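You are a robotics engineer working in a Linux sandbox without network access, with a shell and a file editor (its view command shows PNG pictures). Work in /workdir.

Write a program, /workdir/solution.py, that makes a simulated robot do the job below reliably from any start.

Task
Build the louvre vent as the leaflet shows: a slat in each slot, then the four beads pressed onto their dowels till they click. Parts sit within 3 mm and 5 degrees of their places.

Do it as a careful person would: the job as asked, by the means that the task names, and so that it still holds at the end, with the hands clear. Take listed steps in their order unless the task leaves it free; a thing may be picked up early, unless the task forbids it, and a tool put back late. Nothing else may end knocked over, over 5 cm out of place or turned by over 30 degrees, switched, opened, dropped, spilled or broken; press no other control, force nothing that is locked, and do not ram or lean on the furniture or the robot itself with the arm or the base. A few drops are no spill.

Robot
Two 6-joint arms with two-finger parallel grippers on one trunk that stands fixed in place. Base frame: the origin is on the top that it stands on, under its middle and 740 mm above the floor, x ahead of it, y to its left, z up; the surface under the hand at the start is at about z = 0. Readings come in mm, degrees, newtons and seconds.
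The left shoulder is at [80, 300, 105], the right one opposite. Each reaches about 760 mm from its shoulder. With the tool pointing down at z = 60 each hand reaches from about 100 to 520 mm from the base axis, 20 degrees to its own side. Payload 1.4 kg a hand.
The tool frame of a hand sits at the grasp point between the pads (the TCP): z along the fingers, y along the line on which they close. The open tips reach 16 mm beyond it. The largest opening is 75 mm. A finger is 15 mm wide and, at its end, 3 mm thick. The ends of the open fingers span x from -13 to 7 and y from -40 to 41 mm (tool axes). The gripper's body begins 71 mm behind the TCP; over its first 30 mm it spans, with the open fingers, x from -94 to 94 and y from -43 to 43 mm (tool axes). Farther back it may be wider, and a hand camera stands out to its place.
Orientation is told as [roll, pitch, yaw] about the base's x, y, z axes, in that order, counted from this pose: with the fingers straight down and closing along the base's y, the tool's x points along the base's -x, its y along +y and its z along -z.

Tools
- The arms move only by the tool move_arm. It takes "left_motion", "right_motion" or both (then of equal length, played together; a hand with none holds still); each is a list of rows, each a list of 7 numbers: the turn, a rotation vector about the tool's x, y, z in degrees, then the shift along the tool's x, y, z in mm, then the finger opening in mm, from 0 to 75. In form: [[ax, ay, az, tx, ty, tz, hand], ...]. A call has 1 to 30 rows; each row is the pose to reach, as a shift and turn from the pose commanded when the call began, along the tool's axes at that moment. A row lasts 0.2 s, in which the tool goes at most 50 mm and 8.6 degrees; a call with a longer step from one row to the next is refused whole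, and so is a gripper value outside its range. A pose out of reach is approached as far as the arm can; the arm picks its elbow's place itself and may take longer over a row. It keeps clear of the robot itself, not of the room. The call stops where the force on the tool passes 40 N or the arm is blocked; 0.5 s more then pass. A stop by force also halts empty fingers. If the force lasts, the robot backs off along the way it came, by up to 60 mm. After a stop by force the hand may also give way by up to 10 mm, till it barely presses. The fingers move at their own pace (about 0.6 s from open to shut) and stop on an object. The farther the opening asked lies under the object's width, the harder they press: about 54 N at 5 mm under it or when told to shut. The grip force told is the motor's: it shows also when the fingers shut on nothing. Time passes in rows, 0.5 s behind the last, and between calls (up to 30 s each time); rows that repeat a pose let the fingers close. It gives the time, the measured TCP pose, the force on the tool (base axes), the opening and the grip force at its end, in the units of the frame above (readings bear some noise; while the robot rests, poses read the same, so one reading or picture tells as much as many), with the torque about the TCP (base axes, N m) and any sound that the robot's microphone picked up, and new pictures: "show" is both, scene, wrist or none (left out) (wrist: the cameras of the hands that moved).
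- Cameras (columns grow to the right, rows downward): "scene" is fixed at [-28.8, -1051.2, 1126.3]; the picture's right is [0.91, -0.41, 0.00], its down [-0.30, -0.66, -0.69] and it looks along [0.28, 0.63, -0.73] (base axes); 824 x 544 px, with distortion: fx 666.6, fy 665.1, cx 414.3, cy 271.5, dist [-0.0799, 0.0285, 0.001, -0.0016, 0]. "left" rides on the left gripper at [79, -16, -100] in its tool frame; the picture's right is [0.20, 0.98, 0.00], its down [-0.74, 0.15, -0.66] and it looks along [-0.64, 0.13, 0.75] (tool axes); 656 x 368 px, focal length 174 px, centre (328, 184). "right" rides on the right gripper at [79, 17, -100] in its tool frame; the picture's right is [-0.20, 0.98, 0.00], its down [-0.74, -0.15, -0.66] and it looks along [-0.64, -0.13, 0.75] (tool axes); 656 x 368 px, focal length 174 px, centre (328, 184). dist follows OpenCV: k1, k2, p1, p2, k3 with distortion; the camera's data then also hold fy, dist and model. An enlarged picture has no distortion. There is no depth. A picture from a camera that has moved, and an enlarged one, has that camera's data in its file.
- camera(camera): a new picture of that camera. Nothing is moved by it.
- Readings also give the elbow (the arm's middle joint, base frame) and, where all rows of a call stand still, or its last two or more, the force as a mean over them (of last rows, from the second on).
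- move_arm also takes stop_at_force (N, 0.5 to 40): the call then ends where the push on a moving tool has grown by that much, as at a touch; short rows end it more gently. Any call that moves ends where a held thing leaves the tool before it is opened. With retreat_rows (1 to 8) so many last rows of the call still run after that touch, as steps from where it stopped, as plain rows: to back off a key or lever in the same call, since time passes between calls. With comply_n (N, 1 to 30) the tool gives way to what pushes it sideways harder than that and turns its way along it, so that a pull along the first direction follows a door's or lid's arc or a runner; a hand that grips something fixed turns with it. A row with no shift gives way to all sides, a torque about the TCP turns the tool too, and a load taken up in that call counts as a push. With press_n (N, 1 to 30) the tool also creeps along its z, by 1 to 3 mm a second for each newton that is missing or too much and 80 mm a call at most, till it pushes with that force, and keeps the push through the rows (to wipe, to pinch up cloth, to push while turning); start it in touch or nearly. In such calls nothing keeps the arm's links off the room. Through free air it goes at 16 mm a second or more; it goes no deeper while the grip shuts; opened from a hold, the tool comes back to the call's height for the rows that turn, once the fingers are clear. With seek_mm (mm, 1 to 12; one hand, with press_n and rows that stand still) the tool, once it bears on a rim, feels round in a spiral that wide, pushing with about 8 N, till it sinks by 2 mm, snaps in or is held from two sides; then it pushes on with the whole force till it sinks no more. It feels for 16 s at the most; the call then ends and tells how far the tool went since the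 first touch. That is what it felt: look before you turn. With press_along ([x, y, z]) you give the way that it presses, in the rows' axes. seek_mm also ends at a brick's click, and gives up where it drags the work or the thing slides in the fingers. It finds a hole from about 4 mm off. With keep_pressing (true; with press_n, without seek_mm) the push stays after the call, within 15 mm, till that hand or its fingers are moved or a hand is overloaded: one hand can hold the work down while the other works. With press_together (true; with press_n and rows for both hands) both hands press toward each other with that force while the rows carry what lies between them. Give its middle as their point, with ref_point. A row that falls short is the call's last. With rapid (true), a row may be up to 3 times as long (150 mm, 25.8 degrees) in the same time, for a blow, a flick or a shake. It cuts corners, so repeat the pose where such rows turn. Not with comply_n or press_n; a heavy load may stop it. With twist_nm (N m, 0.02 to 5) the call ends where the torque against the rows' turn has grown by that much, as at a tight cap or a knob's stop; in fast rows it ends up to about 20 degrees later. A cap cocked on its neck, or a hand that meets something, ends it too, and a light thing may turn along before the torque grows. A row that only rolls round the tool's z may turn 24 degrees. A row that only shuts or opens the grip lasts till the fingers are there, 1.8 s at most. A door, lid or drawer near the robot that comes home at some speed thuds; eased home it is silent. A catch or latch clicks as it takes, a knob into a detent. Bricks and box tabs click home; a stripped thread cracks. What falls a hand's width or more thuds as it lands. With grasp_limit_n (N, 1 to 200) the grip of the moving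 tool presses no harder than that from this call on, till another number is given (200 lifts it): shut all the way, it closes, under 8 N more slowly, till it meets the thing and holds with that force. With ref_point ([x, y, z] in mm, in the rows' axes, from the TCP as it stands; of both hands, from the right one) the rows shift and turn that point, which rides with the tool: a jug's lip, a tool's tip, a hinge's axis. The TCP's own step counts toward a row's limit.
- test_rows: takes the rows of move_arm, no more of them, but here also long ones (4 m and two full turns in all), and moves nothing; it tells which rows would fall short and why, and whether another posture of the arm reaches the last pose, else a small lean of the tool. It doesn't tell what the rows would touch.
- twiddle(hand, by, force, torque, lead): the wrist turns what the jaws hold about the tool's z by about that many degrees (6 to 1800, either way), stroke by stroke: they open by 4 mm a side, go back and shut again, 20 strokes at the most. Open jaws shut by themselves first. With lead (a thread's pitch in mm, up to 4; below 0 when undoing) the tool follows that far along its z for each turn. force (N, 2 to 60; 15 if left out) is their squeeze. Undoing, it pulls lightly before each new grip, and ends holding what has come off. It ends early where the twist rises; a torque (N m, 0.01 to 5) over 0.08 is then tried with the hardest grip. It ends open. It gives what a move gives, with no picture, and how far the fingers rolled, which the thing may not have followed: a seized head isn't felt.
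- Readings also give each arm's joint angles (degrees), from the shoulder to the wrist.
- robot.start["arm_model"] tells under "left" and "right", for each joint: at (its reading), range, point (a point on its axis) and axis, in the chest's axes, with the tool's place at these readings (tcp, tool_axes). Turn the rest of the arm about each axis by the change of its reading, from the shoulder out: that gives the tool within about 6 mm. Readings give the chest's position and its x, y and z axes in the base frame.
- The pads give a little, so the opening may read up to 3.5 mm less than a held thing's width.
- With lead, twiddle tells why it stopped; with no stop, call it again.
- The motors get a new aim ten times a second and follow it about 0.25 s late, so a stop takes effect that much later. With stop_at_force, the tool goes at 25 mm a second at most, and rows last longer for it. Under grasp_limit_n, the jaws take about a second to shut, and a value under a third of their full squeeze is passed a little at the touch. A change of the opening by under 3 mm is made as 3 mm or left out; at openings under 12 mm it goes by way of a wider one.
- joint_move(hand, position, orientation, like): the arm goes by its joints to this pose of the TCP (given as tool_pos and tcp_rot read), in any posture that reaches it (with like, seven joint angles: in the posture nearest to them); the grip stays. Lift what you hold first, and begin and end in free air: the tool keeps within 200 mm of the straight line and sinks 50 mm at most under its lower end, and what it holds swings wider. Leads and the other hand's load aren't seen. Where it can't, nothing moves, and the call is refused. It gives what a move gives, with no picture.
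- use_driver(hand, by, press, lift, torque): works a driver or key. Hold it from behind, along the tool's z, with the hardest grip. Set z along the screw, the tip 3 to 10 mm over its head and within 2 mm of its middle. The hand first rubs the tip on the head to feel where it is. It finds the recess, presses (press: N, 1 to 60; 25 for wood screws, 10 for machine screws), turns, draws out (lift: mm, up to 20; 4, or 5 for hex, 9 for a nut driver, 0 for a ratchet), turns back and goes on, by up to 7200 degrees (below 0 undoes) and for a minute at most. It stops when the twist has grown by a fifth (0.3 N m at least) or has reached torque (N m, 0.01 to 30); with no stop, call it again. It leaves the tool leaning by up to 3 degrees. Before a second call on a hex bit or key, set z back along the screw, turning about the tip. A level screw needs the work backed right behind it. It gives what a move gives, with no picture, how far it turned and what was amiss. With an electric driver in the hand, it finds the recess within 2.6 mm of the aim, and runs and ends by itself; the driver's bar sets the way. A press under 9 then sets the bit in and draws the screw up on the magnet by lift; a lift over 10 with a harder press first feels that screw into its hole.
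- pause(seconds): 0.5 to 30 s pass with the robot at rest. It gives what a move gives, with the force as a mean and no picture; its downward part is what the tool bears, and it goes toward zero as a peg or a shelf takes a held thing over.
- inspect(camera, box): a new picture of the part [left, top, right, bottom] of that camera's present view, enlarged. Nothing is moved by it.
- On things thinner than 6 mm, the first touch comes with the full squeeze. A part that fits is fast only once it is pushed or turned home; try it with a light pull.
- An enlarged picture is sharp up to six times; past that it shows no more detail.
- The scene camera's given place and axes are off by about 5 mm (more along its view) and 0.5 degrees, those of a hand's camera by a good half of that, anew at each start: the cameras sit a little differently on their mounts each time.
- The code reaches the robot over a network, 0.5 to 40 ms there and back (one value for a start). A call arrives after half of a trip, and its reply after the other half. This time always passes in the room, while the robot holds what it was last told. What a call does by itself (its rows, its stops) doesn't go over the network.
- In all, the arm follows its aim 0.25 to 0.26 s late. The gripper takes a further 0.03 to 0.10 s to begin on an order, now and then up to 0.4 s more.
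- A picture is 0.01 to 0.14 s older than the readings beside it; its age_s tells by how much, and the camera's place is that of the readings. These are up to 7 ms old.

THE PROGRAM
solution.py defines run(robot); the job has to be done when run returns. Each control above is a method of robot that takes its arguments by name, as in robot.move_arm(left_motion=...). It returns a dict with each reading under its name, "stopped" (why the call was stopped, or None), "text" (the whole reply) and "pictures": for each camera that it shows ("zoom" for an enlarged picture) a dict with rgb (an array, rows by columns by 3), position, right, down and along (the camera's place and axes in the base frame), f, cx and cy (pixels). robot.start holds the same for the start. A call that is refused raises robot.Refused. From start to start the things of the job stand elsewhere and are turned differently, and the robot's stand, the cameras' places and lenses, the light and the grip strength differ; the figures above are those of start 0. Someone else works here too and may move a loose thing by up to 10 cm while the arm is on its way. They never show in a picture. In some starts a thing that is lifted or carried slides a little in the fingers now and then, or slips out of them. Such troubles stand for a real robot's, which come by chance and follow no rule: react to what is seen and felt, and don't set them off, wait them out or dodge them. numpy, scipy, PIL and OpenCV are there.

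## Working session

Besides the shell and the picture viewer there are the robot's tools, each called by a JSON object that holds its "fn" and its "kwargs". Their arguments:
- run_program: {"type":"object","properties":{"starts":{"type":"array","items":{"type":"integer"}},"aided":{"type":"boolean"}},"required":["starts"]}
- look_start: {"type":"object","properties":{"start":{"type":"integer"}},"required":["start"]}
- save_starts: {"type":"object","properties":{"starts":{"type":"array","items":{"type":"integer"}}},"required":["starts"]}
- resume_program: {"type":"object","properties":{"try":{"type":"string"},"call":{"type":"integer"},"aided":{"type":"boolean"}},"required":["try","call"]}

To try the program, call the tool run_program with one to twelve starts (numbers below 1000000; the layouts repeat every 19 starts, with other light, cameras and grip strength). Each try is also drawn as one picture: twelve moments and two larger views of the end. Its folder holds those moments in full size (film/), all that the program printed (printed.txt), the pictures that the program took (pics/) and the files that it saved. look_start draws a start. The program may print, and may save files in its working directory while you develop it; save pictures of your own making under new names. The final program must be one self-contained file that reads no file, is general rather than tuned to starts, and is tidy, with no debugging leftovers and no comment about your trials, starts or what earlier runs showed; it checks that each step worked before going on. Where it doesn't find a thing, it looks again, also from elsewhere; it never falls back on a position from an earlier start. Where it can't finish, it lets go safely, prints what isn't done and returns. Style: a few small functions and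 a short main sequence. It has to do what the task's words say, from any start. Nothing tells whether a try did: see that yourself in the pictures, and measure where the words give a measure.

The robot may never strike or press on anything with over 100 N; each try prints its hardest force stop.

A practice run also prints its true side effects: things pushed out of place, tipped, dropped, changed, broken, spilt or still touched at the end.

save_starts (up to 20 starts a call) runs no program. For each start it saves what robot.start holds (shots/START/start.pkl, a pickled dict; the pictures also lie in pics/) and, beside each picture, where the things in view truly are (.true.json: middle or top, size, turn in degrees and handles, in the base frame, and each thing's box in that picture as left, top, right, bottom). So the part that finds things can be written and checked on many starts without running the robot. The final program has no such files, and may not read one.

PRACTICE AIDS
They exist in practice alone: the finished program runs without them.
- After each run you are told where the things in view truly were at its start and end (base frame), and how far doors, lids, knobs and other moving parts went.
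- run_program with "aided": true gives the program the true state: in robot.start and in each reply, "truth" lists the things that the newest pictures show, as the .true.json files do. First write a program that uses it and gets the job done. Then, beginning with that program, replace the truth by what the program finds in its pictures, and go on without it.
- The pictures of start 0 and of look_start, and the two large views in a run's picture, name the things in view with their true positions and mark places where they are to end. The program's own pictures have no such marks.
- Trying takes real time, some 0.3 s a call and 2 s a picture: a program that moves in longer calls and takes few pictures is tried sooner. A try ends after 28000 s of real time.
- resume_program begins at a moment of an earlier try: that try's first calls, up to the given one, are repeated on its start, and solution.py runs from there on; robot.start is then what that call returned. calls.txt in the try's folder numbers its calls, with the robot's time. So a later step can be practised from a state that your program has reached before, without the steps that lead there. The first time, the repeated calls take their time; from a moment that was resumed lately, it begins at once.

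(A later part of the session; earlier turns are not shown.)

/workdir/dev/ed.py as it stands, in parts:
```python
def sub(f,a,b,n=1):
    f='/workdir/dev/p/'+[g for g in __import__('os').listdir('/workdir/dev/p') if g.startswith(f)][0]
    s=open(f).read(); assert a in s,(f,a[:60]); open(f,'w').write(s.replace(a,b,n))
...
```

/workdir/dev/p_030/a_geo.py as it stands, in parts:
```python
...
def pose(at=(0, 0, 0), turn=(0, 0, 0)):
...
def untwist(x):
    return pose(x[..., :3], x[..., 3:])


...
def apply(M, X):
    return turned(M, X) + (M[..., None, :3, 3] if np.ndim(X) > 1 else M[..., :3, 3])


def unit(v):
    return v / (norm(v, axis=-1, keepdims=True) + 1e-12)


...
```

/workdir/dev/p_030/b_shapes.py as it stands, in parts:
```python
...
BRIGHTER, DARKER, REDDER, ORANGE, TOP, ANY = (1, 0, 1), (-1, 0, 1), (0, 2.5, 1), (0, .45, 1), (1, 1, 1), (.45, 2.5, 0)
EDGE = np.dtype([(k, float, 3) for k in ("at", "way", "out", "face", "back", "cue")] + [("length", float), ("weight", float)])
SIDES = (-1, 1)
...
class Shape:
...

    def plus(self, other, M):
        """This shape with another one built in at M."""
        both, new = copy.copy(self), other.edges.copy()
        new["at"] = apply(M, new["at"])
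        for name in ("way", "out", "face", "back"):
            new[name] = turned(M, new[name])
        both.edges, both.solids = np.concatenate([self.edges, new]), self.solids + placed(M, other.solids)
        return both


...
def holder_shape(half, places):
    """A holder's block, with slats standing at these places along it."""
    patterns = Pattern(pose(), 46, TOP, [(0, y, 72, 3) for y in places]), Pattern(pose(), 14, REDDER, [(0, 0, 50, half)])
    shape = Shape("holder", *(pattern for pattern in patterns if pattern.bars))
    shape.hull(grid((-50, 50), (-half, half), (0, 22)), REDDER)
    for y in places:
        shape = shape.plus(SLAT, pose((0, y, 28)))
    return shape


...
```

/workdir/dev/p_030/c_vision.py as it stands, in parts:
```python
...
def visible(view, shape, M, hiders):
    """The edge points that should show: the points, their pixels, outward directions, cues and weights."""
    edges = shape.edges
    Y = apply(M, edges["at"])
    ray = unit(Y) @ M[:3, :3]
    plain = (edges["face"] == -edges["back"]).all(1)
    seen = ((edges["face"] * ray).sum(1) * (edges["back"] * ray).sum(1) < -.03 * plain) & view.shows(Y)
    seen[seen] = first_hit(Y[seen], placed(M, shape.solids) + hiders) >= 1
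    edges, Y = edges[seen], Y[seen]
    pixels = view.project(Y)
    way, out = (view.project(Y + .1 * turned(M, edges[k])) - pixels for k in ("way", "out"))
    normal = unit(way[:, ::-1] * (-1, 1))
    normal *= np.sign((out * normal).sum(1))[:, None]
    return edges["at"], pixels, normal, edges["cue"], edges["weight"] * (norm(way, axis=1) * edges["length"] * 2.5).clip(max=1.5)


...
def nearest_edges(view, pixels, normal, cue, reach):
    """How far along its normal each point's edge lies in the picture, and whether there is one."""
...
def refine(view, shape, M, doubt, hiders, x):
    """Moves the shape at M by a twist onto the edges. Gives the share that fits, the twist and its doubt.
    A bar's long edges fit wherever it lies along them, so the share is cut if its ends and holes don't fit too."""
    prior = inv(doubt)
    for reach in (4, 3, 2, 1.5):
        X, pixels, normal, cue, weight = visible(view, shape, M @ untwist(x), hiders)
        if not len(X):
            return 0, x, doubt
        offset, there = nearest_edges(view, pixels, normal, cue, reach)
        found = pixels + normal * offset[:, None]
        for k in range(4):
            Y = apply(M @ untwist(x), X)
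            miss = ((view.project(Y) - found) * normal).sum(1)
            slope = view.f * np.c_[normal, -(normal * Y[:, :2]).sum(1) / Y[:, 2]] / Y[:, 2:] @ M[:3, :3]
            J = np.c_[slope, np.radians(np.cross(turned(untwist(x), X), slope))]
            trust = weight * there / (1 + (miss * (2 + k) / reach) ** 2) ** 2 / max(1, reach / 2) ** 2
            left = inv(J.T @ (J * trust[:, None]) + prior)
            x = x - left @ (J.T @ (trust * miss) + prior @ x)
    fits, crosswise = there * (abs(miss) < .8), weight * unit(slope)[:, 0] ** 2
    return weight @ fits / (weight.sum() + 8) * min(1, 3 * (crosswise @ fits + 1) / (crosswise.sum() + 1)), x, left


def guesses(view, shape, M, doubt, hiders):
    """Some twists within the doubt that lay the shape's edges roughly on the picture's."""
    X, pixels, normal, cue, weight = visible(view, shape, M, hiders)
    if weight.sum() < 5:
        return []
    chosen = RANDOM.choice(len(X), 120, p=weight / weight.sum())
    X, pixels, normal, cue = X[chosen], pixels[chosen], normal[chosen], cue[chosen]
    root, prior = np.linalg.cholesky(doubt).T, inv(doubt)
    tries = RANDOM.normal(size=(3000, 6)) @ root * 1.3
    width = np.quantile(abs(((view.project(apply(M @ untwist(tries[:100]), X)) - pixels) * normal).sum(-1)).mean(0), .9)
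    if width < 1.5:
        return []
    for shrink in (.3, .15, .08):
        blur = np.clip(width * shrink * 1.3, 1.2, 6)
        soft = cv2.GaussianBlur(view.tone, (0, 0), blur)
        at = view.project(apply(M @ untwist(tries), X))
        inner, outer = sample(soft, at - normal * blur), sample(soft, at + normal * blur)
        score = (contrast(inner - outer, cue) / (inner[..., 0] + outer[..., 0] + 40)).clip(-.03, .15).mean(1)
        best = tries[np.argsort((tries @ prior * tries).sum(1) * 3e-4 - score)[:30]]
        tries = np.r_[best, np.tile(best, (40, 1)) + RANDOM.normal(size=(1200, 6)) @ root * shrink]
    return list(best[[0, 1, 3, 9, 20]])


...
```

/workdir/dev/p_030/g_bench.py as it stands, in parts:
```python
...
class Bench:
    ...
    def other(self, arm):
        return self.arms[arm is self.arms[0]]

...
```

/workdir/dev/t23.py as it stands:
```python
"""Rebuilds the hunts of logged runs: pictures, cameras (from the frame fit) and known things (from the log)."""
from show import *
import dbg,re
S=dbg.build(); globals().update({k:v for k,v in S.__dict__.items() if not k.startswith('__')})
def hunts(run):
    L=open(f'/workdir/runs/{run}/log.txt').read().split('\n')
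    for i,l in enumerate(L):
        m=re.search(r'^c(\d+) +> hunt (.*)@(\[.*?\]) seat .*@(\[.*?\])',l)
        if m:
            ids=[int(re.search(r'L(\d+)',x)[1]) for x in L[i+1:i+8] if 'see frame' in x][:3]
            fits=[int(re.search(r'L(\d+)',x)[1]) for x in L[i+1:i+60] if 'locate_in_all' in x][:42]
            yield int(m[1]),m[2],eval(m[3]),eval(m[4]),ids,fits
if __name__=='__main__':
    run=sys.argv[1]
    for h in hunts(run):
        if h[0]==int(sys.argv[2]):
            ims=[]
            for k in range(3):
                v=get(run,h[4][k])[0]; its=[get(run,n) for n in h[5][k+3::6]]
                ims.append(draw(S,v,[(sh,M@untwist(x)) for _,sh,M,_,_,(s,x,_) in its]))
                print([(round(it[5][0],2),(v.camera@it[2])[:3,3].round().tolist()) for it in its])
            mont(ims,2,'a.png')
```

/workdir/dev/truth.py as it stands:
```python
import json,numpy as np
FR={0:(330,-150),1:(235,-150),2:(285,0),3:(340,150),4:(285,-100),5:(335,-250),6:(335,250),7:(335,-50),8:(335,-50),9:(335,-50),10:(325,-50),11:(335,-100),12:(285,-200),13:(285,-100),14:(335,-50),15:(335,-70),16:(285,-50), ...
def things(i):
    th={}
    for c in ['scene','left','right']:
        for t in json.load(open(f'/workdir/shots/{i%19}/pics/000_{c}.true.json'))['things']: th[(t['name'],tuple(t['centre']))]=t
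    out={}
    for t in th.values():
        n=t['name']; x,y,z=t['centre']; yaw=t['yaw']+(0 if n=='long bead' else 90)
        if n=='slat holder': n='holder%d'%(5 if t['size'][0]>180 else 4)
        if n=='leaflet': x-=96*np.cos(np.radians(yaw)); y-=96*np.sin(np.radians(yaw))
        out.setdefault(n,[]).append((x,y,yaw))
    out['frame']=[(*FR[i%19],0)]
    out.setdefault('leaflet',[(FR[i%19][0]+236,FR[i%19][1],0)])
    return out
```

```bash
cd /workdir/dev; cat p/d_kin.py p/e_arm.py p/f_plan.py
```

```text
# ---------------------------------------------------------------- arm kinematics

SHOULDER, UPPER_ARM, FOREARM, BEND, WRIST, HAND = (20, 0, 105), 264, 252.2, 13.76, 74, (43.3, 0, 166.6)
LIMITS = np.array([[-140, -88, 26, -88, -88, -118], [140, 118, 175, 88, 88, 118]])
AXES = EZ, EY, EY, EY, EX, EZ
LINKS = pose(SHOULDER), along(EZ, UPPER_ARM), along(turned(about(EY, -BEND), EZ), FOREARM), along(EZ, WRIST), pose(), pose(HAND)


def links(q):
    """The poses of the arm's links over its foot, the last being the tool's."""
    return list(itertools.accumulate((about(a, q[..., j]) @ LINKS[j] for j, a in enumerate(AXES)), np.matmul))


def joints(tool):
    """The joint angles for tool poses over the arm's foot; out of reach, the elbow is straightened past its limit."""
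    wrist = apply(tool, -np.array(HAND))
    heading = np.arctan2(wrist[..., 1], wrist[..., 0])
    R = about(EZ, -np.degrees(heading)) @ tool
    pitch = np.pi - np.arctan2(R[..., 0, 2], -R[..., 2, 2])
    out = np.hypot(wrist[..., 0], wrist[..., 1]) - SHOULDER[0] - WRIST * np.sin(pitch)
    up = wrist[..., 2] - SHOULDER[2] - WRIST * np.cos(pitch)
    fold = np.arccos(np.clip((out ** 2 + up ** 2 - UPPER_ARM ** 2 - FOREARM ** 2) / (2 * UPPER_ARM * FOREARM), -1, 1))
    lean = np.arctan2(out, up) - np.arctan2(FOREARM * np.sin(fold), UPPER_ARM + FOREARM * np.cos(fold))
    elbow = fold + np.radians(BEND)
    return np.degrees(np.stack([heading, lean, elbow, pitch - lean - elbow, -np.arcsin(R[..., 1, 2].clip(-1, 1)),
                                np.arctan2(R[..., 1, 0], R[..., 1, 1])], -1))


def leeway(q):
    return np.minimum(q - LIMITS[0], LIMITS[1] - q).min(-1)


def levers(q):
    """For each joint, the lever on which the hand's weight hangs, in metres."""
    chain = links(q)
    return np.stack([np.cross(turned(M, a), chain[-1][..., :3, 3] / 2 + chain[-2][..., :3, 3] / 2 - before[..., :3, 3])[..., 2]
                     for a, M, before in zip(AXES, chain, [pose()] + chain)], -1) / 1000


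# ---------------------------------------------------------------- an arm that learns its own errors

DOWN = about(EY, 180)
FRICTION = np.array([.14, .22, .16, .62, .66, .62])  # how far each motor trails its command
PLAY = np.array([.18, .03, .03, .02, .11, .08])  # how far each link trails its motor
QUIVER = np.array([.25, .28, .3, .65, .75, .7])
# The errors: the foot's pose, then for each joint its offset, its sag, and a rest that changes with the posture.
ERRORS = spread(10, 10, 2, .5, .5, 1, *[2] * 6, *[4] * 6, *[.2] * 6)
READING = spread(.1, .1, .1, .05, .05, .05)


class Thing:
    """A shape with its pose on the bench and the doubt about it, in its own axes."""

    def __init__(self, shape, M=pose(), doubt=READING):
        self.shape, self.pose, self.doubt = shape, M, doubt
        self.stray = False  # whether it has been lost, and so may lie anyhow

    @property
    def solids(self):
        return placed(self.pose, self.shape.solids)

    def parts(self):
        """What can be picked up here."""
        return [self]

    def give(self, part):
        pass


class Holder(Thing):
    def __init__(self, grooves):
        self.half, self.places = 21 * grooves - 5, tuple(42 * np.arange(grooves) - 21 * (grooves - 1))
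        super().__init__(holder_shape(self.half, self.places))

    def parts(self):
        return [Thing(SLAT, self.pose @ pose((0, y, 28))) for y in self.places]

    def give(self, part):
        self.places = tuple(y for y in self.places if abs(y - apply(inv(self.pose), part.pose[:3, 3])[1]) > 21)
        self.shape = holder_shape(self.half, self.places)


class Arm:
    def __init__(self, robot, side, sign):
        self.robot, self.side, self.sign = robot, side, sign
        self.foot = pose((60, 300 * sign, 0))
        self.errors, self.doubt = np.zeros(24), ERRORS
        self.motors, self.q = np.zeros((2, 6))
        self.read(robot.start)
        self.aim, self.gap = self.motors, self.opening
        self.eye = inv(self.tool()) @ View(robot.start["pictures"][side]).camera
        self.load, self.grip, self.clicks = None, None, 0

    def read(self, reply, path=()):
        """Takes in the readings; the path that led to them tells on which side of its play each link rests."""
        for aim in path:
            self.motors = self.motors.clip(aim - 1.5 * FRICTION, aim + 1.5 * FRICTION)
            self.q = self.q.clip(self.motors - PLAY, self.motors + PLAY)
        turn = Rotation.from_euler("xyz", reply[self.side + "_tcp_rot"], degrees=True).as_rotvec(degrees=True)
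        self.motors = joints(inv(self.foot) @ pose(reply[self.side + "_tool_pos"], turn) @ DOWN)
        self.q = self.q.clip(self.motors - PLAY, self.motors + PLAY)
        self.opening = reply[self.side + "_opening"]

    def bend(self, q, errors):
        return errors[..., 6:12] + errors[..., 12:18] * levers(q) + errors[..., 18:]

    def chain(self, q, errors=None):
        errors = self.errors if errors is None else errors
        return [self.foot @ untwist(errors[..., :6]) @ M for M in links(q + self.bend(q, errors))]

    def tool(self, q=None):
        """Where the tool truly is at these joint readings."""
        return self.chain(self.q if q is None else q)[-1]

    def solve(self, tool):
        true = joints(inv(self.foot @ untwist(self.errors[:6])) @ tool)
        return true - self.bend(true - self.errors[6:12], self.errors)

    def play(self, postures, gap=None, **options):
        """Moves through the postures; gives the last reply, which is that of a stop if there was one."""
        self.gap = self.gap if gap is None else gap
        path, before = [self.aim], self.q
        for q in postures:
            steps = links(np.linspace(path[-1], q, 9))[-1]
            steps = twist(inv(steps[:-1]) @ steps[1:])
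            count = 8 * max(norm(steps[:, :3], axis=1).max() / 40, norm(steps[:, 3:], axis=1).max() / 7)
            path.extend(np.linspace(path[-1], q, int(count) + 2)[1:])
        for i in range(1, len(path), 30):
            part = np.array(path[i:i + 30])
            rows = np.roll(twist(inv(links(self.aim)[-1]) @ links(part)[-1]), 3, axis=1)
            reply = self.robot.move_arm(**{self.side + "_motion": np.c_[rows, [self.gap] * len(rows)].tolist()}, **options)
            self.read(reply, () if reply["stopped"] else part)
            self.clicks += any(sound in str(reply.get("heard")) for sound in ("snap", "click"))
            fell_short = "out of reach" in reply["text"]
            self.aim = self.motors if reply["stopped"] or fell_short else part[-1]
            if reply["stopped"] or fell_short:
                break
        keep = np.r_[np.ones(18), np.full(6, np.exp(-norm(self.q - before) / 40))]
        self.errors, self.doubt = self.errors * keep, self.doubt * np.outer(keep, keep) + ERRORS * (1 - keep ** 2)
        if self.load:
            self.load.pose = self.tool() @ self.grip
            if self.opening < 1.5:
                part, self.load = self.load, None
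                raise Lost(part, "slipped out of the fingers")
        if fell_short:
            raise Trouble(f"the {self.side} arm fell short")
        return reply

    def line(self, goal, speed=60):
        """Postures that lead the tool straight toward the goal as far as it reaches, each joint led by what its friction takes."""
        start = self.tool()
        way = twist(inv(start) @ goal)
        count = int(max(norm(way[:3]), 3 * norm(way[3:])) / speed * 5) + 2
        path = self.solve(start @ untwist(np.outer(np.linspace(0, 1, count), way)))
        path = path[np.cumsum(leeway(path) < 0) == 0]
        if len(path) < 2:
            raise Trouble(f"the {self.side} arm is at the end of its reach")
        leads = itertools.accumulate(np.diff(path, axis=0), lambda lead, step: (lead + 6 * step).clip(-FRICTION - PLAY, FRICTION + PLAY),
                                     initial=self.aim - self.q)
        return (path + list(leads))[1:]

    def slide(self, goal, speed=60, gap=None, **options):
        return self.play(self.line(goal, speed), gap, **options)

    def settle(self, goal, shake=2.5):
        """Comes to rest at a goal nearby, in free air: a fading quiver takes the joints' friction out."""
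        for _ in range(3):
            q = self.solve(goal)
            quiver = np.arange(shake, .55, -.18)
            self.play([q + QUIVER * size * (-1) ** i for i, size in enumerate(quiver)] + [q])
            close = (abs(twist(inv(goal) @ self.tool())) < (1.3, 1.3, 1.3, .5, .5, .5)).all()
            self.aim = self.aim + (self.q - self.aim) * (.25 if close else .8)
            if close:
                break
        if norm(goal[:3, 3] - self.tool()[:3, 3]) > 6:
            raise Trouble(f"the {self.side} hand doesn't get there")

    def fingers(self, gap, **options):
        return self.play([self.aim] * 3, gap, **options)

    def view(self, box=(0, 0, 656, 368)):
        return View(self.robot.inspect(camera=self.side, box=list(box))["pictures"]["zoom"])

    def find_fingers(self):
        """Finds out how the camera truly sits against the fingers."""
        M = inv(self.eye)
        mount = carried(self.eye) @ spread(3, 3, 3, .35, .35, .35) @ carried(self.eye).T
        score, x, _ = locate(self.view((164, 130, 492, 314)), hand_shape(round(self.opening, 1)), M, mount, [])
        if score > .6:
            self.eye = inv(M @ untwist(x))
        return score > .6

    def hiders(self, things):
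        camera = self.tool() @ self.eye
        return placed(inv(self.eye), hand_shape(round(self.opening, 1)).solids) + placed(inv(camera), [s for t in things for s in t.solids])

    def see(self, view, thing, others, least=.45, within=np.inf):
        """Fits a thing that is not in this hand, and learns from it where the arm and the thing are.
        So large a share of it has to fit, and the picture has to tell its place along its length within so much."""
        tool = self.tool()
        to_thing = carried(inv(thing.pose) @ tool)
        effect = -to_thing @ twist(inv(tool) @ self.chain(self.q, self.errors + .01 * np.eye(24))[-1]).T / .01
        doubt = effect @ self.doubt @ effect.T + thing.doubt + to_thing @ READING @ to_thing.T
        M = inv(tool @ self.eye) @ thing.pose
        score, x, left = locate(view, thing.shape, M, doubt, self.hiders(others))
        if score < least or left[0, 0] > within ** 2:
            return 0
        gain, own = self.doubt @ effect.T @ inv(doubt), thing.doubt @ inv(doubt)
        self.errors, self.doubt = self.errors + gain @ x, self.doubt - gain @ (doubt - left) @ gain.T
        if thing.doubt.any():
            thing.pose = self.tool() @ self.eye @ M @ untwist(x)
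            thing.doubt = thing.doubt - own @ (doubt - left) @ own.T
        if self.load:
            self.load.pose = self.tool() @ self.grip
        return score

    def see_load(self, view, others):
        """Fits the thing in this hand. That it has turned or sunk between the pads has to fit better by some odds."""
        hiders, best = self.hiders(others), (.4,)
        small_moves = [(0, 2.5, .6, .6, 0), (0, 2.5, .6, 10, .1), (0, 6, 6, 10, .15)]
        for turn, slide, sink, swivel, odds in small_moves + [(turn, 6, 5, 4, .17) for turn in (-10, 10, -20, 20, -30, 30)]:
            if best[0] < .9 - 1.2 * odds:
                grip = pose(9 * EZ, turn * EY) @ along(EZ, -9) @ self.grip
                own = carried(inv(grip) @ along(EZ, 9))
                doubt = own @ spread(slide, .3, sink, .6, swivel, .3) @ own.T
                score, x, _ = locate(view, self.load.shape, inv(self.eye) @ grip, doubt, hiders)
                best = max(best, (score - odds, grip @ untwist(x)), key=lambda fit: fit[0])
        if best[1:]:
            self.grip, self.load.pose = best[1], self.tool() @ best[1]
        return bool(best[1:])

# ---------------------------------------------------------------- choosing grips and ways

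FIXTURES = [np.array([[0, 0, 1, 4.]])] + [solid(grid((x - r, x + r), (y - r, y + r), (0, 170)))
                                          for x, y, r in ((0, 0, 55), (60, 300, 45), (60, -300, 45))]
HOVER, POISE = 50, 12  # how far from a grip the hand first looks; how far over a spot it comes to rest before pressing
LAG, DETOUR = 16, 6  # how far a dragged part trails the hand's command; what a hand-over costs
# Where a part belongs, at what height over that it meets the frame, and the stages of its way in.
Seat = collections.namedtuple("Seat", "shape pose entry stages")


def hand_at(seat, grip, height, slope=0, shift=0, aside=0):
    """The tool's pose with the part's near end at a height over the way in, the part sloping and shifted toward that end."""
    end = np.sign(grip[..., 0, :1])
    corner = seat.shape.half * (end * EX - EZ)
    return seat.pose @ pose(corner + end * shift * EX + aside * EY + (seat.entry + height) * EZ, end * slope * EY) @ pose(-corner) @ inv(grip)


@functools.cache
def hand_bulk(opening, sign):
    """The hand with its camera and wrist, with a margin: its solids, and points on them."""
    wide = max(51, opening / 2 + 31)
    parts = [grid(np.linspace(-98, 15, 4), np.linspace(-wide, wide, 4), (-53, -95)), grid((-85, 0), (-42, 42), (-95, -215)),
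             grid((58, 102), np.add((-22, 22), -17 * sign), (-80, -130))]
    fingers = [grid(np.linspace(back, 7, 3), np.multiply(SIDES, opening / 2 + out), [z])
               for z, back, out in np.r_[np.linspace(*FINGER[:2], 4), np.linspace(*FINGER[1:], 3)[1:]]]
    return hand_shape(opening).solids[:4] + [solid(part) for part in parts], np.concatenate(parts + fingers)


def width_in(shape, grip):
    return 2 * shape.half[abs(grip[1, :3]).argmax()]


def gap_for(shape, grip):
    """The opening that takes the thing with some room."""
    return max(width_in(shape, grip) + 9, 18)


@functools.cache
def grips_of(shape):
    """The ways to hold a bar, as its poses in the tool's axes, and how awkward each is."""
    grips, costs = [], []
    for roll, flip, offset, tilt in grid(range(0, 360, 90), (0, 180), shape.offsets, range(-50, 51, 10)):
        half = shape.half[1 if roll % 180 else 2]
        depth = min(13, 2 * half - 1.5 - 7 * abs(np.sin(np.radians(tilt))))
        grips.append(pose((0, 0, 16), (0, tilt, 0)) @ pose((-offset, 0, half - depth)) @ DOWN @ about(EX, roll) @ about(EZ, flip))
        costs.append((tilt / 30) ** 2 + ((offset - shape.offsets[0]) / 40) ** 2 + (3 if roll % 180 else 0))
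    return np.array(grips), np.array(costs)


def room(bench, arm, tools, gap, skip=(), load=False):
    """How far the hand, and with it its load if asked, stays from everything else at these tool poses."""
    things = [t for t in bench.things if t not in skip and t is not arm.load]
    other = bench.other(arm)
    solids, points = hand_bulk(round(gap), arm.sign)
    if load and arm.load:
        points = np.r_[points, apply(arm.grip, arm.load.shape.edges["at"][::6])]
    around = FIXTURES + [s for t in things for s in t.solids]
    around += [] if other in skip else placed(other.tool(), hand_bulk(round(other.opening), other.sign)[0])
    marks = np.concatenate([apply(t.pose, t.shape.edges["at"][::7]) for t in things] + [[(0, 0, -999)]])
    shoulder, elbow = (M[:, None, :3, 3] for M in arm.chain(arm.solve(tools))[:2])
    points = apply(tools, points)
    upper_arm = shoulder + (elbow - shoulder) * (((points - shoulder) * (elbow - shoulder)).sum(-1, keepdims=True) / UPPER_ARM ** 2).clip(0, 1)
    return np.min([clearance(points, around), clearance(apply(inv(tools), marks), solids), norm(points - upper_arm, axis=-1).min(1) - 48], axis=0)


def strain(bench, arm, stations, gap, skip=()):
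    """For each row of tool poses that the hand has to pass, how tight it is; infinite where it can't be done."""
    spare = leeway(arm.solve(stations)).min(1)
    cost, can = np.full(len(stations), np.inf), spare > 2
    if can.any():
        free = room(bench, arm, stations[can, 0], gap, skip)
        cost[can] = np.where(free > .5, 4 * np.exp(-spare[can] / 6) + 4 * np.exp(-free.clip(0) / 3), np.inf)
    return cost + bench.whim * RANDOM.random(len(cost))


def picking(bench, arm, thing):
    """The cost of taking the thing up with each of its grips."""
    grips, cost = grips_of(thing.shape)
    tools = thing.pose @ inv(grips)
    cost = np.where(abs(tools[:, 2, 1]) < .75, cost, np.inf) + 3 * abs(tools[:, 2, 1])
    stations = np.stack([tools, along(EZ, 25) @ tools, tools @ along(EZ, -30)], 1)
    gaps = np.array([gap_for(thing.shape, grip) for grip in grips])
    for gap in set(gaps):
        some = (gaps == gap) & (tools[:, 2, 2] < -.4) & np.isfinite(cost)
        cost[(gaps == gap) & ~some] = np.inf
        cost[some] += strain(bench, arm, stations[some], gap, [bench.other(arm)])
    return cost


def placing(bench, arm, shape, grips, seat, skip=()):
    """The cost of putting a thing held by each grip at its seat, for each of its turns that look alike."""
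    ways = (grips[:, None] @ shape.alike).reshape(-1, 4, 4)
    cost = np.full(len(ways), np.inf)
    some = (abs(ways[:, 1, 1]) > .95) & (ways[:, 2, 2] < -.4)
    stations = np.stack([hand_at(seat, ways[some], *stage) for stage in seat.stages[::-1]], 1)
    cost[some] = strain(bench, arm, stations, 2 * shape.half[1] + 8, [bench.other(arm), *skip])
    cost += (shape is SLAT) * ((5 * ways[:, 0, 2]) ** 2 + 14 * (abs(ways[:, 0, 3] + 15) > 23))
    return cost.reshape(len(grips), -1)


def onward(bench, arm, shape, seat, skip=()):
    """The cost of placing the thing from each grip, and that of passing it to the other hand first."""
    grips, cost = grips_of(shape)
    own, other = (placing(bench, hand, shape, grips, seat, skip).min(1) for hand in (arm, bench.other(arm)))
    return own, DETOUR + cost + min((cost + other).min(), DETOUR + (cost + own).min())


def plan_pick(bench, arms, sources, seat):
    """The cheapest way to get a part for the seat: the arm, where the part is, the part and the grip."""
    best = (np.inf,)
    for arm in arms:
        rest = np.minimum(*onward(bench, arm, seat.shape, seat, sources * (len(sources) == 1)))
        for source, part in ((source, part) for source in sources for part in source.parts() if part.shape is seat.shape):
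            cost = picking(bench, arm, part) + rest + norm(part.pose[:3, 3] - seat.pose[:3, 3]) / 500 - 15 * (part.stray and part.shape is SLAT)
            best = min(best, (cost.min(), arm, source, part, grips_of(seat.shape)[0][cost.argmin()]), key=lambda plan: plan[0])
    if np.isinf(best[0]):
        raise NoGrip(f"no {seat.shape.name} can be reached")
    return best[1:]


MEETINGS = np.array([pose((x, y, z), (0, 0, yaw)) @ about(EX, roll) for x, y, z, yaw, roll in
                     grid((240, 300, 360), (-50, 0, 50), (150, 210), (-20, 0, 20, 160, 180, 200), range(0, 360, 30))])


def plan_meeting(bench, giver, seat):
    """Where the other hand can best take the giver's load, and with which grip."""
    taker, thing = bench.other(giver), giver.load
    grips, cost = grips_of(thing.shape)
    cost = cost + np.minimum(*onward(bench, taker, thing.shape, seat, [thing]))
    solids, points = hand_bulk(round(giver.opening + 12), giver.sign)
    for i, grip in enumerate(grips):
        own_solids, own_points = hand_bulk(round(gap_for(thing.shape, grip)), taker.sign)
        M = np.array([giver.grip @ inv(grip) @ along(EZ, -back) for back in (0, 20)])
        free = min(clearance(apply(M, own_points), solids + placed(giver.grip, thing.shape.solids)).min() + 2,
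                   clearance(apply(inv(M), points), own_solids).min())
        cost[i] += np.inf if free < 5 else 4 * np.exp(-free / 8)
    giving = strain(bench, giver, MEETINGS[:, None] @ inv(giver.grip) @ along(EZ, [0, -HOVER]), giver.opening + 12, [taker])
    places, best = np.argsort(giving)[:min(250, np.isfinite(giving).sum())], (np.inf,)
    for i in np.argsort(cost)[:40]:
        if cost[i] < best[0] and len(places):
            stations = MEETINGS[places, None] @ inv(grips[i]) @ along(EZ, [0, -HOVER])
            total = cost[i] + giving[places] + strain(bench, taker, stations, gap_for(thing.shape, grips[i]), [giver, thing])
            best = min(best, (total.min(), MEETINGS[places[total.argmin()]], grips[i]), key=lambda plan: plan[0])
    if np.isinf(best[0]):
        raise Trouble(f"the hands can't pass the {thing.shape.name}")
    return best[1:]


def plan_look(bench, arm, point, turn, distance):
    """A pose within reach that points the tool at a place, as near as can be to the wanted turn and distance."""
    changes = RANDOM.normal(size=(1500, 6)) * np.linspace(0, 2, 1500)[:, None]
    tools = pose(point, turn) @ about(EZ, changes[:, 2] * 50) @ pose(turn=changes[:, :3] * (20, 20, 0)) @ DOWN
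    tools = tools @ pose(changes[:, 3:] * (.08, .25, 0) * distance) @ along(EZ, -distance - abs(changes[:, 5]) * 80)
    cost = norm(changes, axis=1) + strain(bench, arm, along(EZ, [-25, 0]) @ tools[:, None], 40) + 9 * (tools[:, 2, 3] < 95)
    if np.isinf(cost.min()):
        raise Trouble("there is no place to look from")
    return tools[cost.argmin()]


def plan_touch(bench, spot, *shifts):
    """The cost, the arm and the tool pose that best bring the shut fingertips over a spot, and over it shifted."""
    yaw, tilt = grid(range(0, 360, 15), range(-40, 41, 10)).T
    tools = spot @ along(EZ, POISE) @ about(EZ, yaw) @ about(EY, tilt) @ DOWN @ along(EZ, -16)
    stations = along(spot[:3, 2], [0, 23, -POISE]) @ tools[:, None]
    costs = np.array([np.max([strain(bench, arm, M @ stations, 0, [bench.other(arm)]) for M in pose([0 * EZ, *shifts])], 0)
                      + (tilt / 15) ** 2 + norm(arm.tool() - spot) / 400 for arm in bench.arms])
    i, k = np.unravel_index(costs.argmin(), costs.shape)
    return costs.min(), bench.arms[i], tools[k]


def plan_drag(bench, part):
    """The like for dragging a part by its top to where it is easier to grip; and how far the hand then moves."""
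    solids, half, plans = FIXTURES[1:] + [s for t in bench.things if t is not part for s in t.solids], part.shape.half, []
    tops = pose(apply(part.pose, np.outer((0, -.7, .7), half * EX)) + abs(part.pose[2, 1:3]) @ half[1:] * EZ)
    top = tops[np.argmin([plan_touch(bench, top)[0] + 3 * bool(k) for k, top in enumerate(tops)])]
    for way, length in itertools.product(turned(about(EZ, range(0, 360, 45)), unit(part.pose[:3, 0] * (1, 1, 0))), (20, 50, 90)):
        moved = along(way, np.linspace(0, length, 5)) @ part.pose
        free = clearance(apply(moved, part.shape.edges["at"][::3]), solids)
        if free.min() > min(free[0] - 1, 10):
            cost, arm, tool = plan_touch(bench, top, way * (length + LAG))
            after = min(picking(bench, hand, Thing(part.shape, moved[-1])).min() for hand in bench.arms)
            cost = cost / 3 + min(after, 15) + 6 * np.exp(-free[-1] / 20) + norm((moved[-1] - arm.foot)[:3, 3]) / 50
            plans.append((cost, arm, tool, way * (length + LAG)))
    return min(plans, key=lambda plan: plan[0], default=(np.inf, None, None, None))


def plan_aside(bench, arm, near):
    """A free place on the bench to lay the load down, as near as may be to a pose."""
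    shape = arm.load.shape
    rest = min(about(EX, [0, 90, 180, 270]), key=lambda roll: (roll @ inv(arm.grip))[2, 2])
    rest = along(EZ, abs(rest[2, :3]) @ shape.half) @ rest
    x, y, yaw = grid(range(140, 560, 30), range(-600, 601, 30), range(0, 360, 30)).T
    places = along(EX, x) @ along(EY, y) @ about(EZ, yaw) @ rest
    solids = FIXTURES[1:] + [s for t in bench.things if t is not arm.load for s in t.solids]
    free = clearance(apply(places, np.linspace(-EX, EX, 9) * shape.half), solids)
    places, free = places[free > 35], free[free > 35]
    cost = strain(bench, arm, along(EZ, [2, HOVER]) @ places[:, None] @ inv(arm.grip), gap_for(shape, arm.grip))
    cost += norm(places[:, :3, 3] - near[:3, 3], axis=1) / 100 + 150 / free
    if np.isinf(cost.min(initial=np.inf)):
        raise Trouble("there is no free place on the bench")
    return places[cost.argmin()]


def plan_way(bench, arm, goal):
    """Postures from here to the goal posture, in an arch just wide enough to clear everything."""
    count = int(abs(goal - arm.q).max() / 4) + 6
    t = (1 - np.cos(np.linspace(0, np.pi, count)))[:, None] / 2
    arches = [(0, -height, -height * ahead, 0, 0, 0) for height, ahead in grid((0, 6, 14, 25, 40), (0, .6, -.6))]
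    best = (-np.inf,)
    for arch in arches + list(RANDOM.normal((0, -20, 0, 0, 0, 0), 15, (60, 6))):
        way = (arm.q + (goal - arm.q) * t + np.sin(np.pi * t) ** .7 * arch).clip(LIMITS[0] + 1, LIMITS[1] - 1)
        tools = arm.tool(way)
        free = room(bench, arm, tools, max(arm.gap, arm.opening), load=True)
        need = np.minimum(*[free[end] - 3 + .25 * norm(tools[:, :3, 3] - tools[end, :3, 3], axis=1) for end in (0, -1)])
        best = max(best, ((free - need.clip(max=22)).min(), free.min() - min(free[0], free[-1], 3), way[1:]), key=lambda plan: plan[0])
        if best[0] >= 0:
            break
    if best[1] < -3:
        raise Trouble("there is no free way")
    return best[2]
```

```bash
cd /workdir/dev; cat sset.py; echo ----; cat dbg.py; echo ----; cat hook.py; echo ----; cat exp4.py; echo; cat ed.py; ls; ls /workdir/runs; ls -la /tmp/s1.pkl /tmp/s2.pkl
```

```text
"""Collects survey candidates (picture, model, pose, hiders, true?) from logged runs."""
from feas import *
import re
cv2.setNumThreads(1)
def pic(run,i):
    p=load(f'/workdir/runs/{run}/ov/p{i}.pkl'); return View({**p,'rgb':cv2.imdecode(p['rgb'],1)})
out=[]
for run in sys.argv[2:]:
    L=open(f'/workdir/runs/{run}/log.txt').read(); i=int(run.split('start')[1]); head,tail=L.split('FOUND',1)
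    F=eval(re.search(r' (\[.*\]) \[',tail)[1]); P=lambda t,z=0: pose((t[0],t[1],z),(0,0,t[2]))
    first=int(re.findall(r'p(\d+) see frame',head)[-1])+1; last=int(re.search(r' p(\d+) see',tail)[1])
    w=world(i); fr=Thing(FRAME,P(dict(F[:2])['frame'])); T=fr.pose@inv(w.frame.pose)
    true=w.loose
    for t in true: t.pose=T@t.pose
    fixed=[fr,Thing(LEAFLET,P(F[0][1]))]
    for k in range(first,last):
        v=pic(run,k); cam=v.camera
        if v.size[0]>700:
            if k>first: continue
        else:
            M=inv(cam)@fr.pose; best=max((locate(v,FRAME,M,spread(15,15,15,3,3,3),[]) for _ in range(2)),key=lambda f:f[0])
            if best[0]<.7: continue
            cam=fr.pose@inv(M@untwist(best[1]))
        for name,t,n in (('h5',Holder(5),0),('h4',Holder(4),1),('long',Thing(LONG_BEAD),2),('short',Thing(SHORT_BEAD),4)):
            w.fixed,w.loose=fixed,true[:n]; hiders=placed(inv(cam),[s for u in w.things for s in u.solids])
            for pat in t.shape.patterns:
                for M in [M for M in spots(v,cam,pat,np.arange(-90,90,2.5)) if vacant(w,t.shape,M@pat.rest)][:5]:
                    d=[norm((M-u.pose)[:2,3]) if u.shape is t.shape and abs((inv(M)@u.pose)[0,0])>.98 else 999 for u in true]
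                    out.append((run,k,name,cam,M,pat.rest,hiders,int(np.argmin(d)),min(d)))
    print(run,len(out),len(true),flush=True)
pickle.dump(out,open(sys.argv[1],'wb'))
----
import sys,pickle,time,glob,os
sys.path.insert(0,'/workdir/dev')
import cv2,numpy as np
np.set_printoptions(precision=2,suppress=True,linewidth=170)
def source(upto='z'): return ''.join(open(f).read() for f in sorted(glob.glob('/workdir/dev/p/*.py')) if os.path.basename(f)[0]<=upto)
def build(upto='z'):
    import types; m=types.ModuleType('sol'); src=source(upto); fn=f'/tmp/sol_{os.getpid()}.py'; open(fn,'w').write(src); exec(compile(src,fn,'exec'),m.__dict__); return m
def load(f): return pickle.load(open(f,'rb'))
def mont(ims,cols,out,size=None):
    if size: ims=[cv2.resize(i,size,interpolation=cv2.INTER_AREA) for i in ims]
    h=max(i.shape[0] for i in ims); w=max(i.shape[1] for i in ims)
    rows=(len(ims)+cols-1)//cols; M=np.zeros((rows*h,cols*w,3),np.uint8)
    for k,i in enumerate(ims): M[k//cols*h:k//cols*h+i.shape[0],k%cols*w:k%cols*w+i.shape[1]]=i
    cv2.imwrite(out if '/' in out else '/workdir/v/'+out,M[...,::-1])
def draw(S,view,items,hiders=(),k=1,gamma=.75,text=None,r=10):
    im=cv2.resize((255*(view.rgb/255)**gamma).astype('u1'),None,fx=k,fy=k,interpolation=cv2.INTER_CUBIC)
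    for (shape,M),col in zip(items,[(255,0,255),(0,255,255),(255,255,0),(0,0,255)]*5):
        for u in S.visible(view,shape,M,list(hiders))[1]: cv2.circle(im,(int(u[0]*k*16-8),int(u[1]*k*16-8)),r,col,-1,cv2.LINE_AA,4)
    if text: cv2.putText(im,text,(4,im.shape[0]-6),0,.5,(255,255,0),1,cv2.LINE_AA)
    return im
----
from dbg import *
import traceback
def hook(S,robot,keep=True):
    """Logs everything to log.txt; keeps each fit in ov/."""
    os.makedirs('ov',exist_ok=True); st=dict(n=0,calls=0,t0=time.time(),pic=0,depth=0); loc=S.locate; V=S.View.__init__; f=open('log.txt','w')
    def log(*a): print(f"c{st['calls']}",' '*st['depth'],*a,file=f,flush=True)
    S.log=log
    def vinit(s,p):
        V(s,p); st['pic']+=1; s.id=st['pic']
        if keep: pickle.dump({k:(cv2.imencode('.png',v)[1] if k=='rgb' else v) for k,v in p.items()},open(f"ov/p{s.id}.pkl",'wb'))
    S.View.__init__=vinit
    def locate(view,shape,M,doubt,hiders):
        s,x,c=out=loc(view,shape,M,doubt,hiders); st['n']+=1; who=sys._getframe(1).f_code.co_name
        if who!='sightings' or s>.7: log(f"L{st['n']} p{view.id} {who} {shape.name} {s:.2f}",' '.join(f'{v:.1f}' for v in x),*(['@',np.round((view.camera@M)[:2,3])] if who=='sightings' else []))
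        if keep and (who!='sightings' or s>.7): pickle.dump((view.id,shape.name,getattr(shape,'patterns',None) and [tuple(p) for p in shape.patterns],shape.edges if shape.name in('hand','holder','frame') else None,shape.solids,M,doubt,list(hiders),out),open(f"ov/{st['n']}.pkl",'wb'))
        return out
    S.locate=locate
    def desc(a):
        if isinstance(a,S.Arm): return a.side
        if isinstance(a,S.Thing): return f'{a.shape.name}@{np.round(a.pose[:3,3]).astype(int).tolist()}'
        if isinstance(a,S.Seat): return f'seat {a.shape.name}@{np.round(a.pose[:3,3]).astype(int).tolist()}'
        if isinstance(a,np.ndarray) and a.shape==(4,4): return str(np.round(S.twist(a)).astype(int).tolist())
        if isinstance(a,np.ndarray) and a.size<8: return str(np.round(a,1).tolist()).replace(' ','')
        if isinstance(a,tuple): return ' '.join(map(desc,a))
        if isinstance(a,(float,np.floating)): return f'{a:.2f}'
        if isinstance(a,(bool,np.bool_,int,str)): return str(a)
        return ''
    def wrap(name,res):
        fn=getattr(S,name,None)
        if not fn: return
        def g(*a,**k):
            if not res: log('>',name,*filter(None,map(desc,a)),f't{time.time()-st["t0"]:.0f}'); st['depth']+=1
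            try: r=fn(*a,**k)
            except S.Trouble as e:
                if not getattr(e,'told',0): log('!! TROUBLE',name,e); e.told=1
                raise
            finally:
                if not res: st['depth']-=1
            if res and sys._getframe(1).f_code.co_name!='<genexpr>': log('=',name,desc(r),*([desc(a[1])] if name=='search' else []))
            return r
        setattr(S,name,g)
    for n in 'take hand_over offer calibrate press fill drag set_aside drive_home overview hunt slot_in peg_on wind_up'.split(): wrap(n,False)
    for n in 'plan_pick plan_meeting misfit plan_drag'.split(): wrap(n,True)
    class R:
        start=robot.start; Refused=robot.Refused
        def __getattr__(s,k):
            fn=getattr(robot,k)
            def g(**kw):
                r=fn(**kw); st['calls']+=1; st['last']=r
                if r.get('stopped'): log('STOP',r['stopped'][:110])
                for l in r['text'].split('\n'):
                    if any(w in l.lower() for w in('short','reach','hear')): log('TXT',l[:200])
                if k=='move_arm':
                    side='left' if 'left_motion' in kw else 'right'; F=np.array(r[side+'_wrist_force'])
                    if np.linalg.norm(F)>18: log('F',side,F)
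                return r
            return g
    return R(),st
----
import os; os.environ['OMP_NUM_THREADS']='1'
import sys; sys.path.insert(0,'/workdir/dev')
from hook import *
cv2.setNumThreads(1)
S=build()
def run(robot):
    R,st=hook(S,robot); S.print=lambda *a:(S.log('PRINT',*a),print(f"c{st['calls']}",*a))
    gb=S.get_bearings
    def g(b): gb(b); S.log('FOUND',[(t.shape.name,np.round(S.twist(t.pose)[[0,1,5]]).astype(int).tolist()) for t in b.things],[t.shape.name for t in b.lost])
    S.get_bearings=g
    try: S.run(R)
    except Exception as e:
        if not isinstance(e,S.Trouble): S.log(traceback.format_exc()[-900:])
        print('FAIL',e)
    print(st['calls'],round(time.time()-st['t0']))

def sub(f,a,b,n=1):
    f='/workdir/dev/p/'+[g for g in __import__('os').listdir('/workdir/dev/p') if g.startswith(f)][0]
    s=open(f).read(); assert a in s,(f,a[:60]); open(f,'w').write(s.replace(a,b,n))
def cut(f,a,b,new):
    """replace from the start of a up to the start of b (or the end)"""
    f='/workdir/dev/p/'+[g for g in __import__('os').listdir('/workdir/dev/p') if g.startswith(f)][0]
    s=open(f).read(); i=s.index(a); j=s.index(b,i+1) if b else len(s); open(f,'w').write(s[:i]+new+s[j:])
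V.pkl
V2.pkl
V3.pkl
__pycache__
ana5.py
bundle.py
bundle2.py
bundle3.py
dbg.py
drops.py
ed.py
errm.py
exp1.py
exp2.py
exp3.py
exp4.py
exp5.py
exp6.py
exp7.py
exp8.py
feas.py
fing.py
fing2.py
fric.py
hook.py
hset.py
lg.sh
lq.sh
m.py
mock.py
mont.py
p
p_022
p_025
p_026b
p_030
reach.py
seats.txt
show.py
slips.py
sset.py
t1.py
t10.py
t11.py
t12.py
t13.py
t14.py
t15.py
t16.py
t17.py
t18.py
t19.py
t2.py
t20.py
t21.py
t22.py
t23.py
t24.py
t25.py
t26.py
t27.py
t28.py
t29.py
t3.py
t30.py
t31.py
t31b.py
t32.py
t4.py
t5.py
t6.py
t7.py
t8.py
t9.py
truth.py
vis.py
xlib.py
025_start37
025_start38
025_start40
025_start44
026_start56
026_start57
026_start58
026_start59
026_start60
026_start62
026_start63
026_start64
026_start65
026_start66
026_start67
026_start70
029_start12
029_start14
030_start61
030_start68
030_start69
030_start71
030_start72
030_start73
030_start74
030_start75
030_start76
030_start77
030_start79
030_start84
031_start73
032_start73
-rw-r--r-- 1 agent agent 2309824 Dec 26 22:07 /tmp/s1.pkl
-rw-r--r-- 1 agent agent 3212132 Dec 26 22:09 /tmp/s2.pkl
```

```bash
cd /workdir/dev; cat > /tmp/e.py <<'E'
from ed import *
sub('b','''EDGE = np.dtype([(k, float, 3) for k in ("at", "way", "out", "face", "back", "cue")] + [("length", float), ("weight", float)])''',
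'''EDGE = np.dtype([(k, float, 3) for k in ("at", "way", "out", "face", "back", "cue")] + [(k, float) for k in ("length", "weight", "member")])''')
sub('b','''    def plus(self, other, M):
        """This shape with another one built in at M."""
        both, new = copy.copy(self), other.edges.copy()
        new["at"] = apply(M, new["at"])''','''    def plus(self, other, M, member=0):
        """This shape with another one built in at M; a member with a number of its own has to show for a fit."""
        both, new = copy.copy(self), other.edges.copy()
        new["at"], new["member"] = apply(M, new["at"]), member''')
sub('b','''    for y in places:
        shape = shape.plus(SLAT, pose((0, y, 28)))''','''    for member, y in enumerate(places, 1):
        shape = shape.plus(SLAT, pose((0, y, 28)), member)''')
sub('c','''"""The edge points that should show: the points, their pixels, outward directions, cues and weights."""''','''"""The edge points that should show, with their pixels, outward directions and weights."""''')
sub('c','''    return edges["at"], pixels, normal, edges["cue"], edges["weight"]''','''    return edges, pixels, normal, edges["weight"]''')
sub('c','''so the share is cut if its ends and holes don't fit too."""''','''so the share is cut if its ends and holes don't fit too,
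    and likewise if a member is missing."""''')
sub('c','''        X, pixels, normal, cue, weight = visible(view, shape, M @ untwist(x), hiders)
        if not len(X):
            return 0, x, doubt
        offset, there = nearest_edges(view, pixels, normal, cue, reach)
        found = pixels + normal * offset[:, None]''','''        edges, pixels, normal, weight = visible(view, shape, M @ untwist(x), hiders)
        if not len(edges):
            return 0, x, doubt
        offset, there = nearest_edges(view, pixels, normal, edges["cue"], reach)
        X, found = edges["at"], pixels + normal * offset[:, None]''')
sub('c','''    fits, crosswise = there * (abs(miss) < .8), weight * unit(slope)[:, 0] ** 2
    return weight @ fits / (weight.sum() + 8) * min(1, 3 * (crosswise @ fits + 1) / (crosswise.sum() + 1)), x, left''',
'''    fits, groups = there * (abs(miss) < .8), weight * [unit(slope)[:, 0] ** 2, *(edges["member"] == k for k in set(edges["member"]))]
    return weight @ fits / (weight.sum() + 8) * min(1, *3 * (groups @ fits + 1) / (groups.sum(1) + 1)), x, left''')
sub('c','''    X, pixels, normal, cue, weight = visible(view, shape, M, hiders)
    if weight.sum() < 5:
        return []
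    chosen = RANDOM.choice(len(X), 120, p=weight / weight.sum())
    X, pixels, normal, cue = X[chosen], pixels[chosen], normal[chosen], cue[chosen]''','''    edges, pixels, normal, weight = visible(view, shape, M, hiders)
    if weight.sum() < 5:
        return []
    chosen = RANDOM.choice(len(edges), 120, p=weight / weight.sum())
    X, pixels, normal, cue = edges["at"][chosen], pixels[chosen], normal[chosen], edges["cue"][chosen]''')
E
PYTHONPATH=.:$PYTHONPATH python3 /tmp/e.py; head -20 feas.py; cat show.py; cat t30.py | head -50
```

```text
import os; os.environ['OMP_NUM_THREADS']='1'
from dbg import *
import truth
S=build(); globals().update({k:v for k,v in S.__dict__.items() if not k.startswith('__')})
class Rb: start=load('/workdir/shots/0/start.pkl'); Refused=KeyError
def world(i,rng=None):
    b=Bench(Rb); th=truth.things(i); P=lambda t,z=0: pose((t[0],t[1],z),(0,0,t[2]))
    for a in b.arms:
        a.q=a.aim=np.array([85.*a.sign,-8,105,78,0,0])
        if rng: a.errors=np.r_[np.zeros(6),rng.normal(size=6)*1.8,rng.normal(size=6)*3,np.zeros(6)]
    b.frame=Thing(FRAME,P(th['frame'][0])); b.fixed=[b.frame,Thing(LEAFLET,P(th['leaflet'][0]))]
    for n in (5,4):
        for t in th.get(f'holder{n}',[]): h=Holder(n); h.pose=P(t); b.loose.append(h)
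    for n,sh in (('long bead',LONG_BEAD),('short bead',SHORT_BEAD)):
        b.loose+=[Thing(sh,P(t,6)) for t in th.get(n,[])]
    return b
if __name__=='__main__':
    rng=np.random.default_rng(1); N=8
    for i in map(int,sys.argv[1:]):
        R=[]
from dbg import *
S=build('c')
def view(run,i):
    p=load(glob.glob(f'/workdir/runs/{run}/ov/p{i}.pkl')[0]); return S.View({**p,'rgb':cv2.imdecode(p['rgb'],1)})
def get(run,n):
    i,nm,pat,edges,solids,M,doubt,hid,out=load(glob.glob(f'/workdir/runs/{run}/ov/{n}.pkl')[0])
    if edges is None: sh=getattr(S,nm.upper().replace(' ','_'))
    else: sh=S.Shape(nm); sh.edges,sh.solids=edges,solids
    return view(run,i),sh,M,doubt,hid,out
if __name__=='__main__':
    ims=[]; k=float(os.environ.get('K',1)); crop=eval(os.environ.get('C','None'))
    for n in sys.argv[2:]:
        if n[0]=='p': im=draw(S,view(sys.argv[1],n[1:]),[],k=k); s=0
        else:
            its=[get(sys.argv[1],m) for m in n.split('+')]; v,sh,M,doubt,hid,(s,x,c)=its[0]
            im=draw(S,v,[],k=k)
            for (v,sh,M,doubt,hid,(s,x,c)),col in zip(its,[(255,0,255),(0,255,255),(255,255,0)]):
                for u in S.visible(v,sh,M@S.untwist(x*(not os.environ.get('P'))),hid)[1]: cv2.circle(im,(int(u[0]*k*16-8),int(u[1]*k*16-8)),8 if k==1 else 12,col,-1,cv2.LINE_AA,4)
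        if crop: im=np.ascontiguousarray(im[int(crop[1]*k):int(crop[3]*k),int(crop[0]*k):int(crop[2]*k)])
        cv2.putText(im,f'{n} {s:.2f}',(4,im.shape[0]-6),0,.5,(255,255,0),1,cv2.LINE_AA); ims.append(im)
    mont(ims,max(1,min(len(ims),1700//ims[0].shape[1])),'a.png')
import os; os.environ['OMP_NUM_THREADS']='1'
from t23 import *
cv2.setNumThreads(1)
R=collections.defaultdict(list)
for run in sys.argv[1:]:
    L=open(f'/workdir/runs/{run}/log.txt').read().split('\n'); ctx=''
    for l in L:
        if '> take' in l: ctx='take'
        if '> hand_over' in l or '> offer' in l: ctx=''
        m=re.search(r'L(\d+) p(\d+) see (long bead|short bead|holder) (\d\.\d+)',l)
        if m and ctx:
            v,sh,M,doubt,hid,(s0,x,_)=get(run,m[1])
            s,x,left=locate(v,sh,M,doubt,hid)
            R[m[3]].append((s,left[0,0]**.5))
            if s<.84 or left[0,0]>.8: print(run,m[1],m[3],round(s0,2),round(s,2),round(left[0,0]**.5,2))
for k,a in sorted(R.items()): print(k,len(a),*np.quantile(a,[0,.03,.1,.5,.9,.97,1],axis=0).round(2).T)
```

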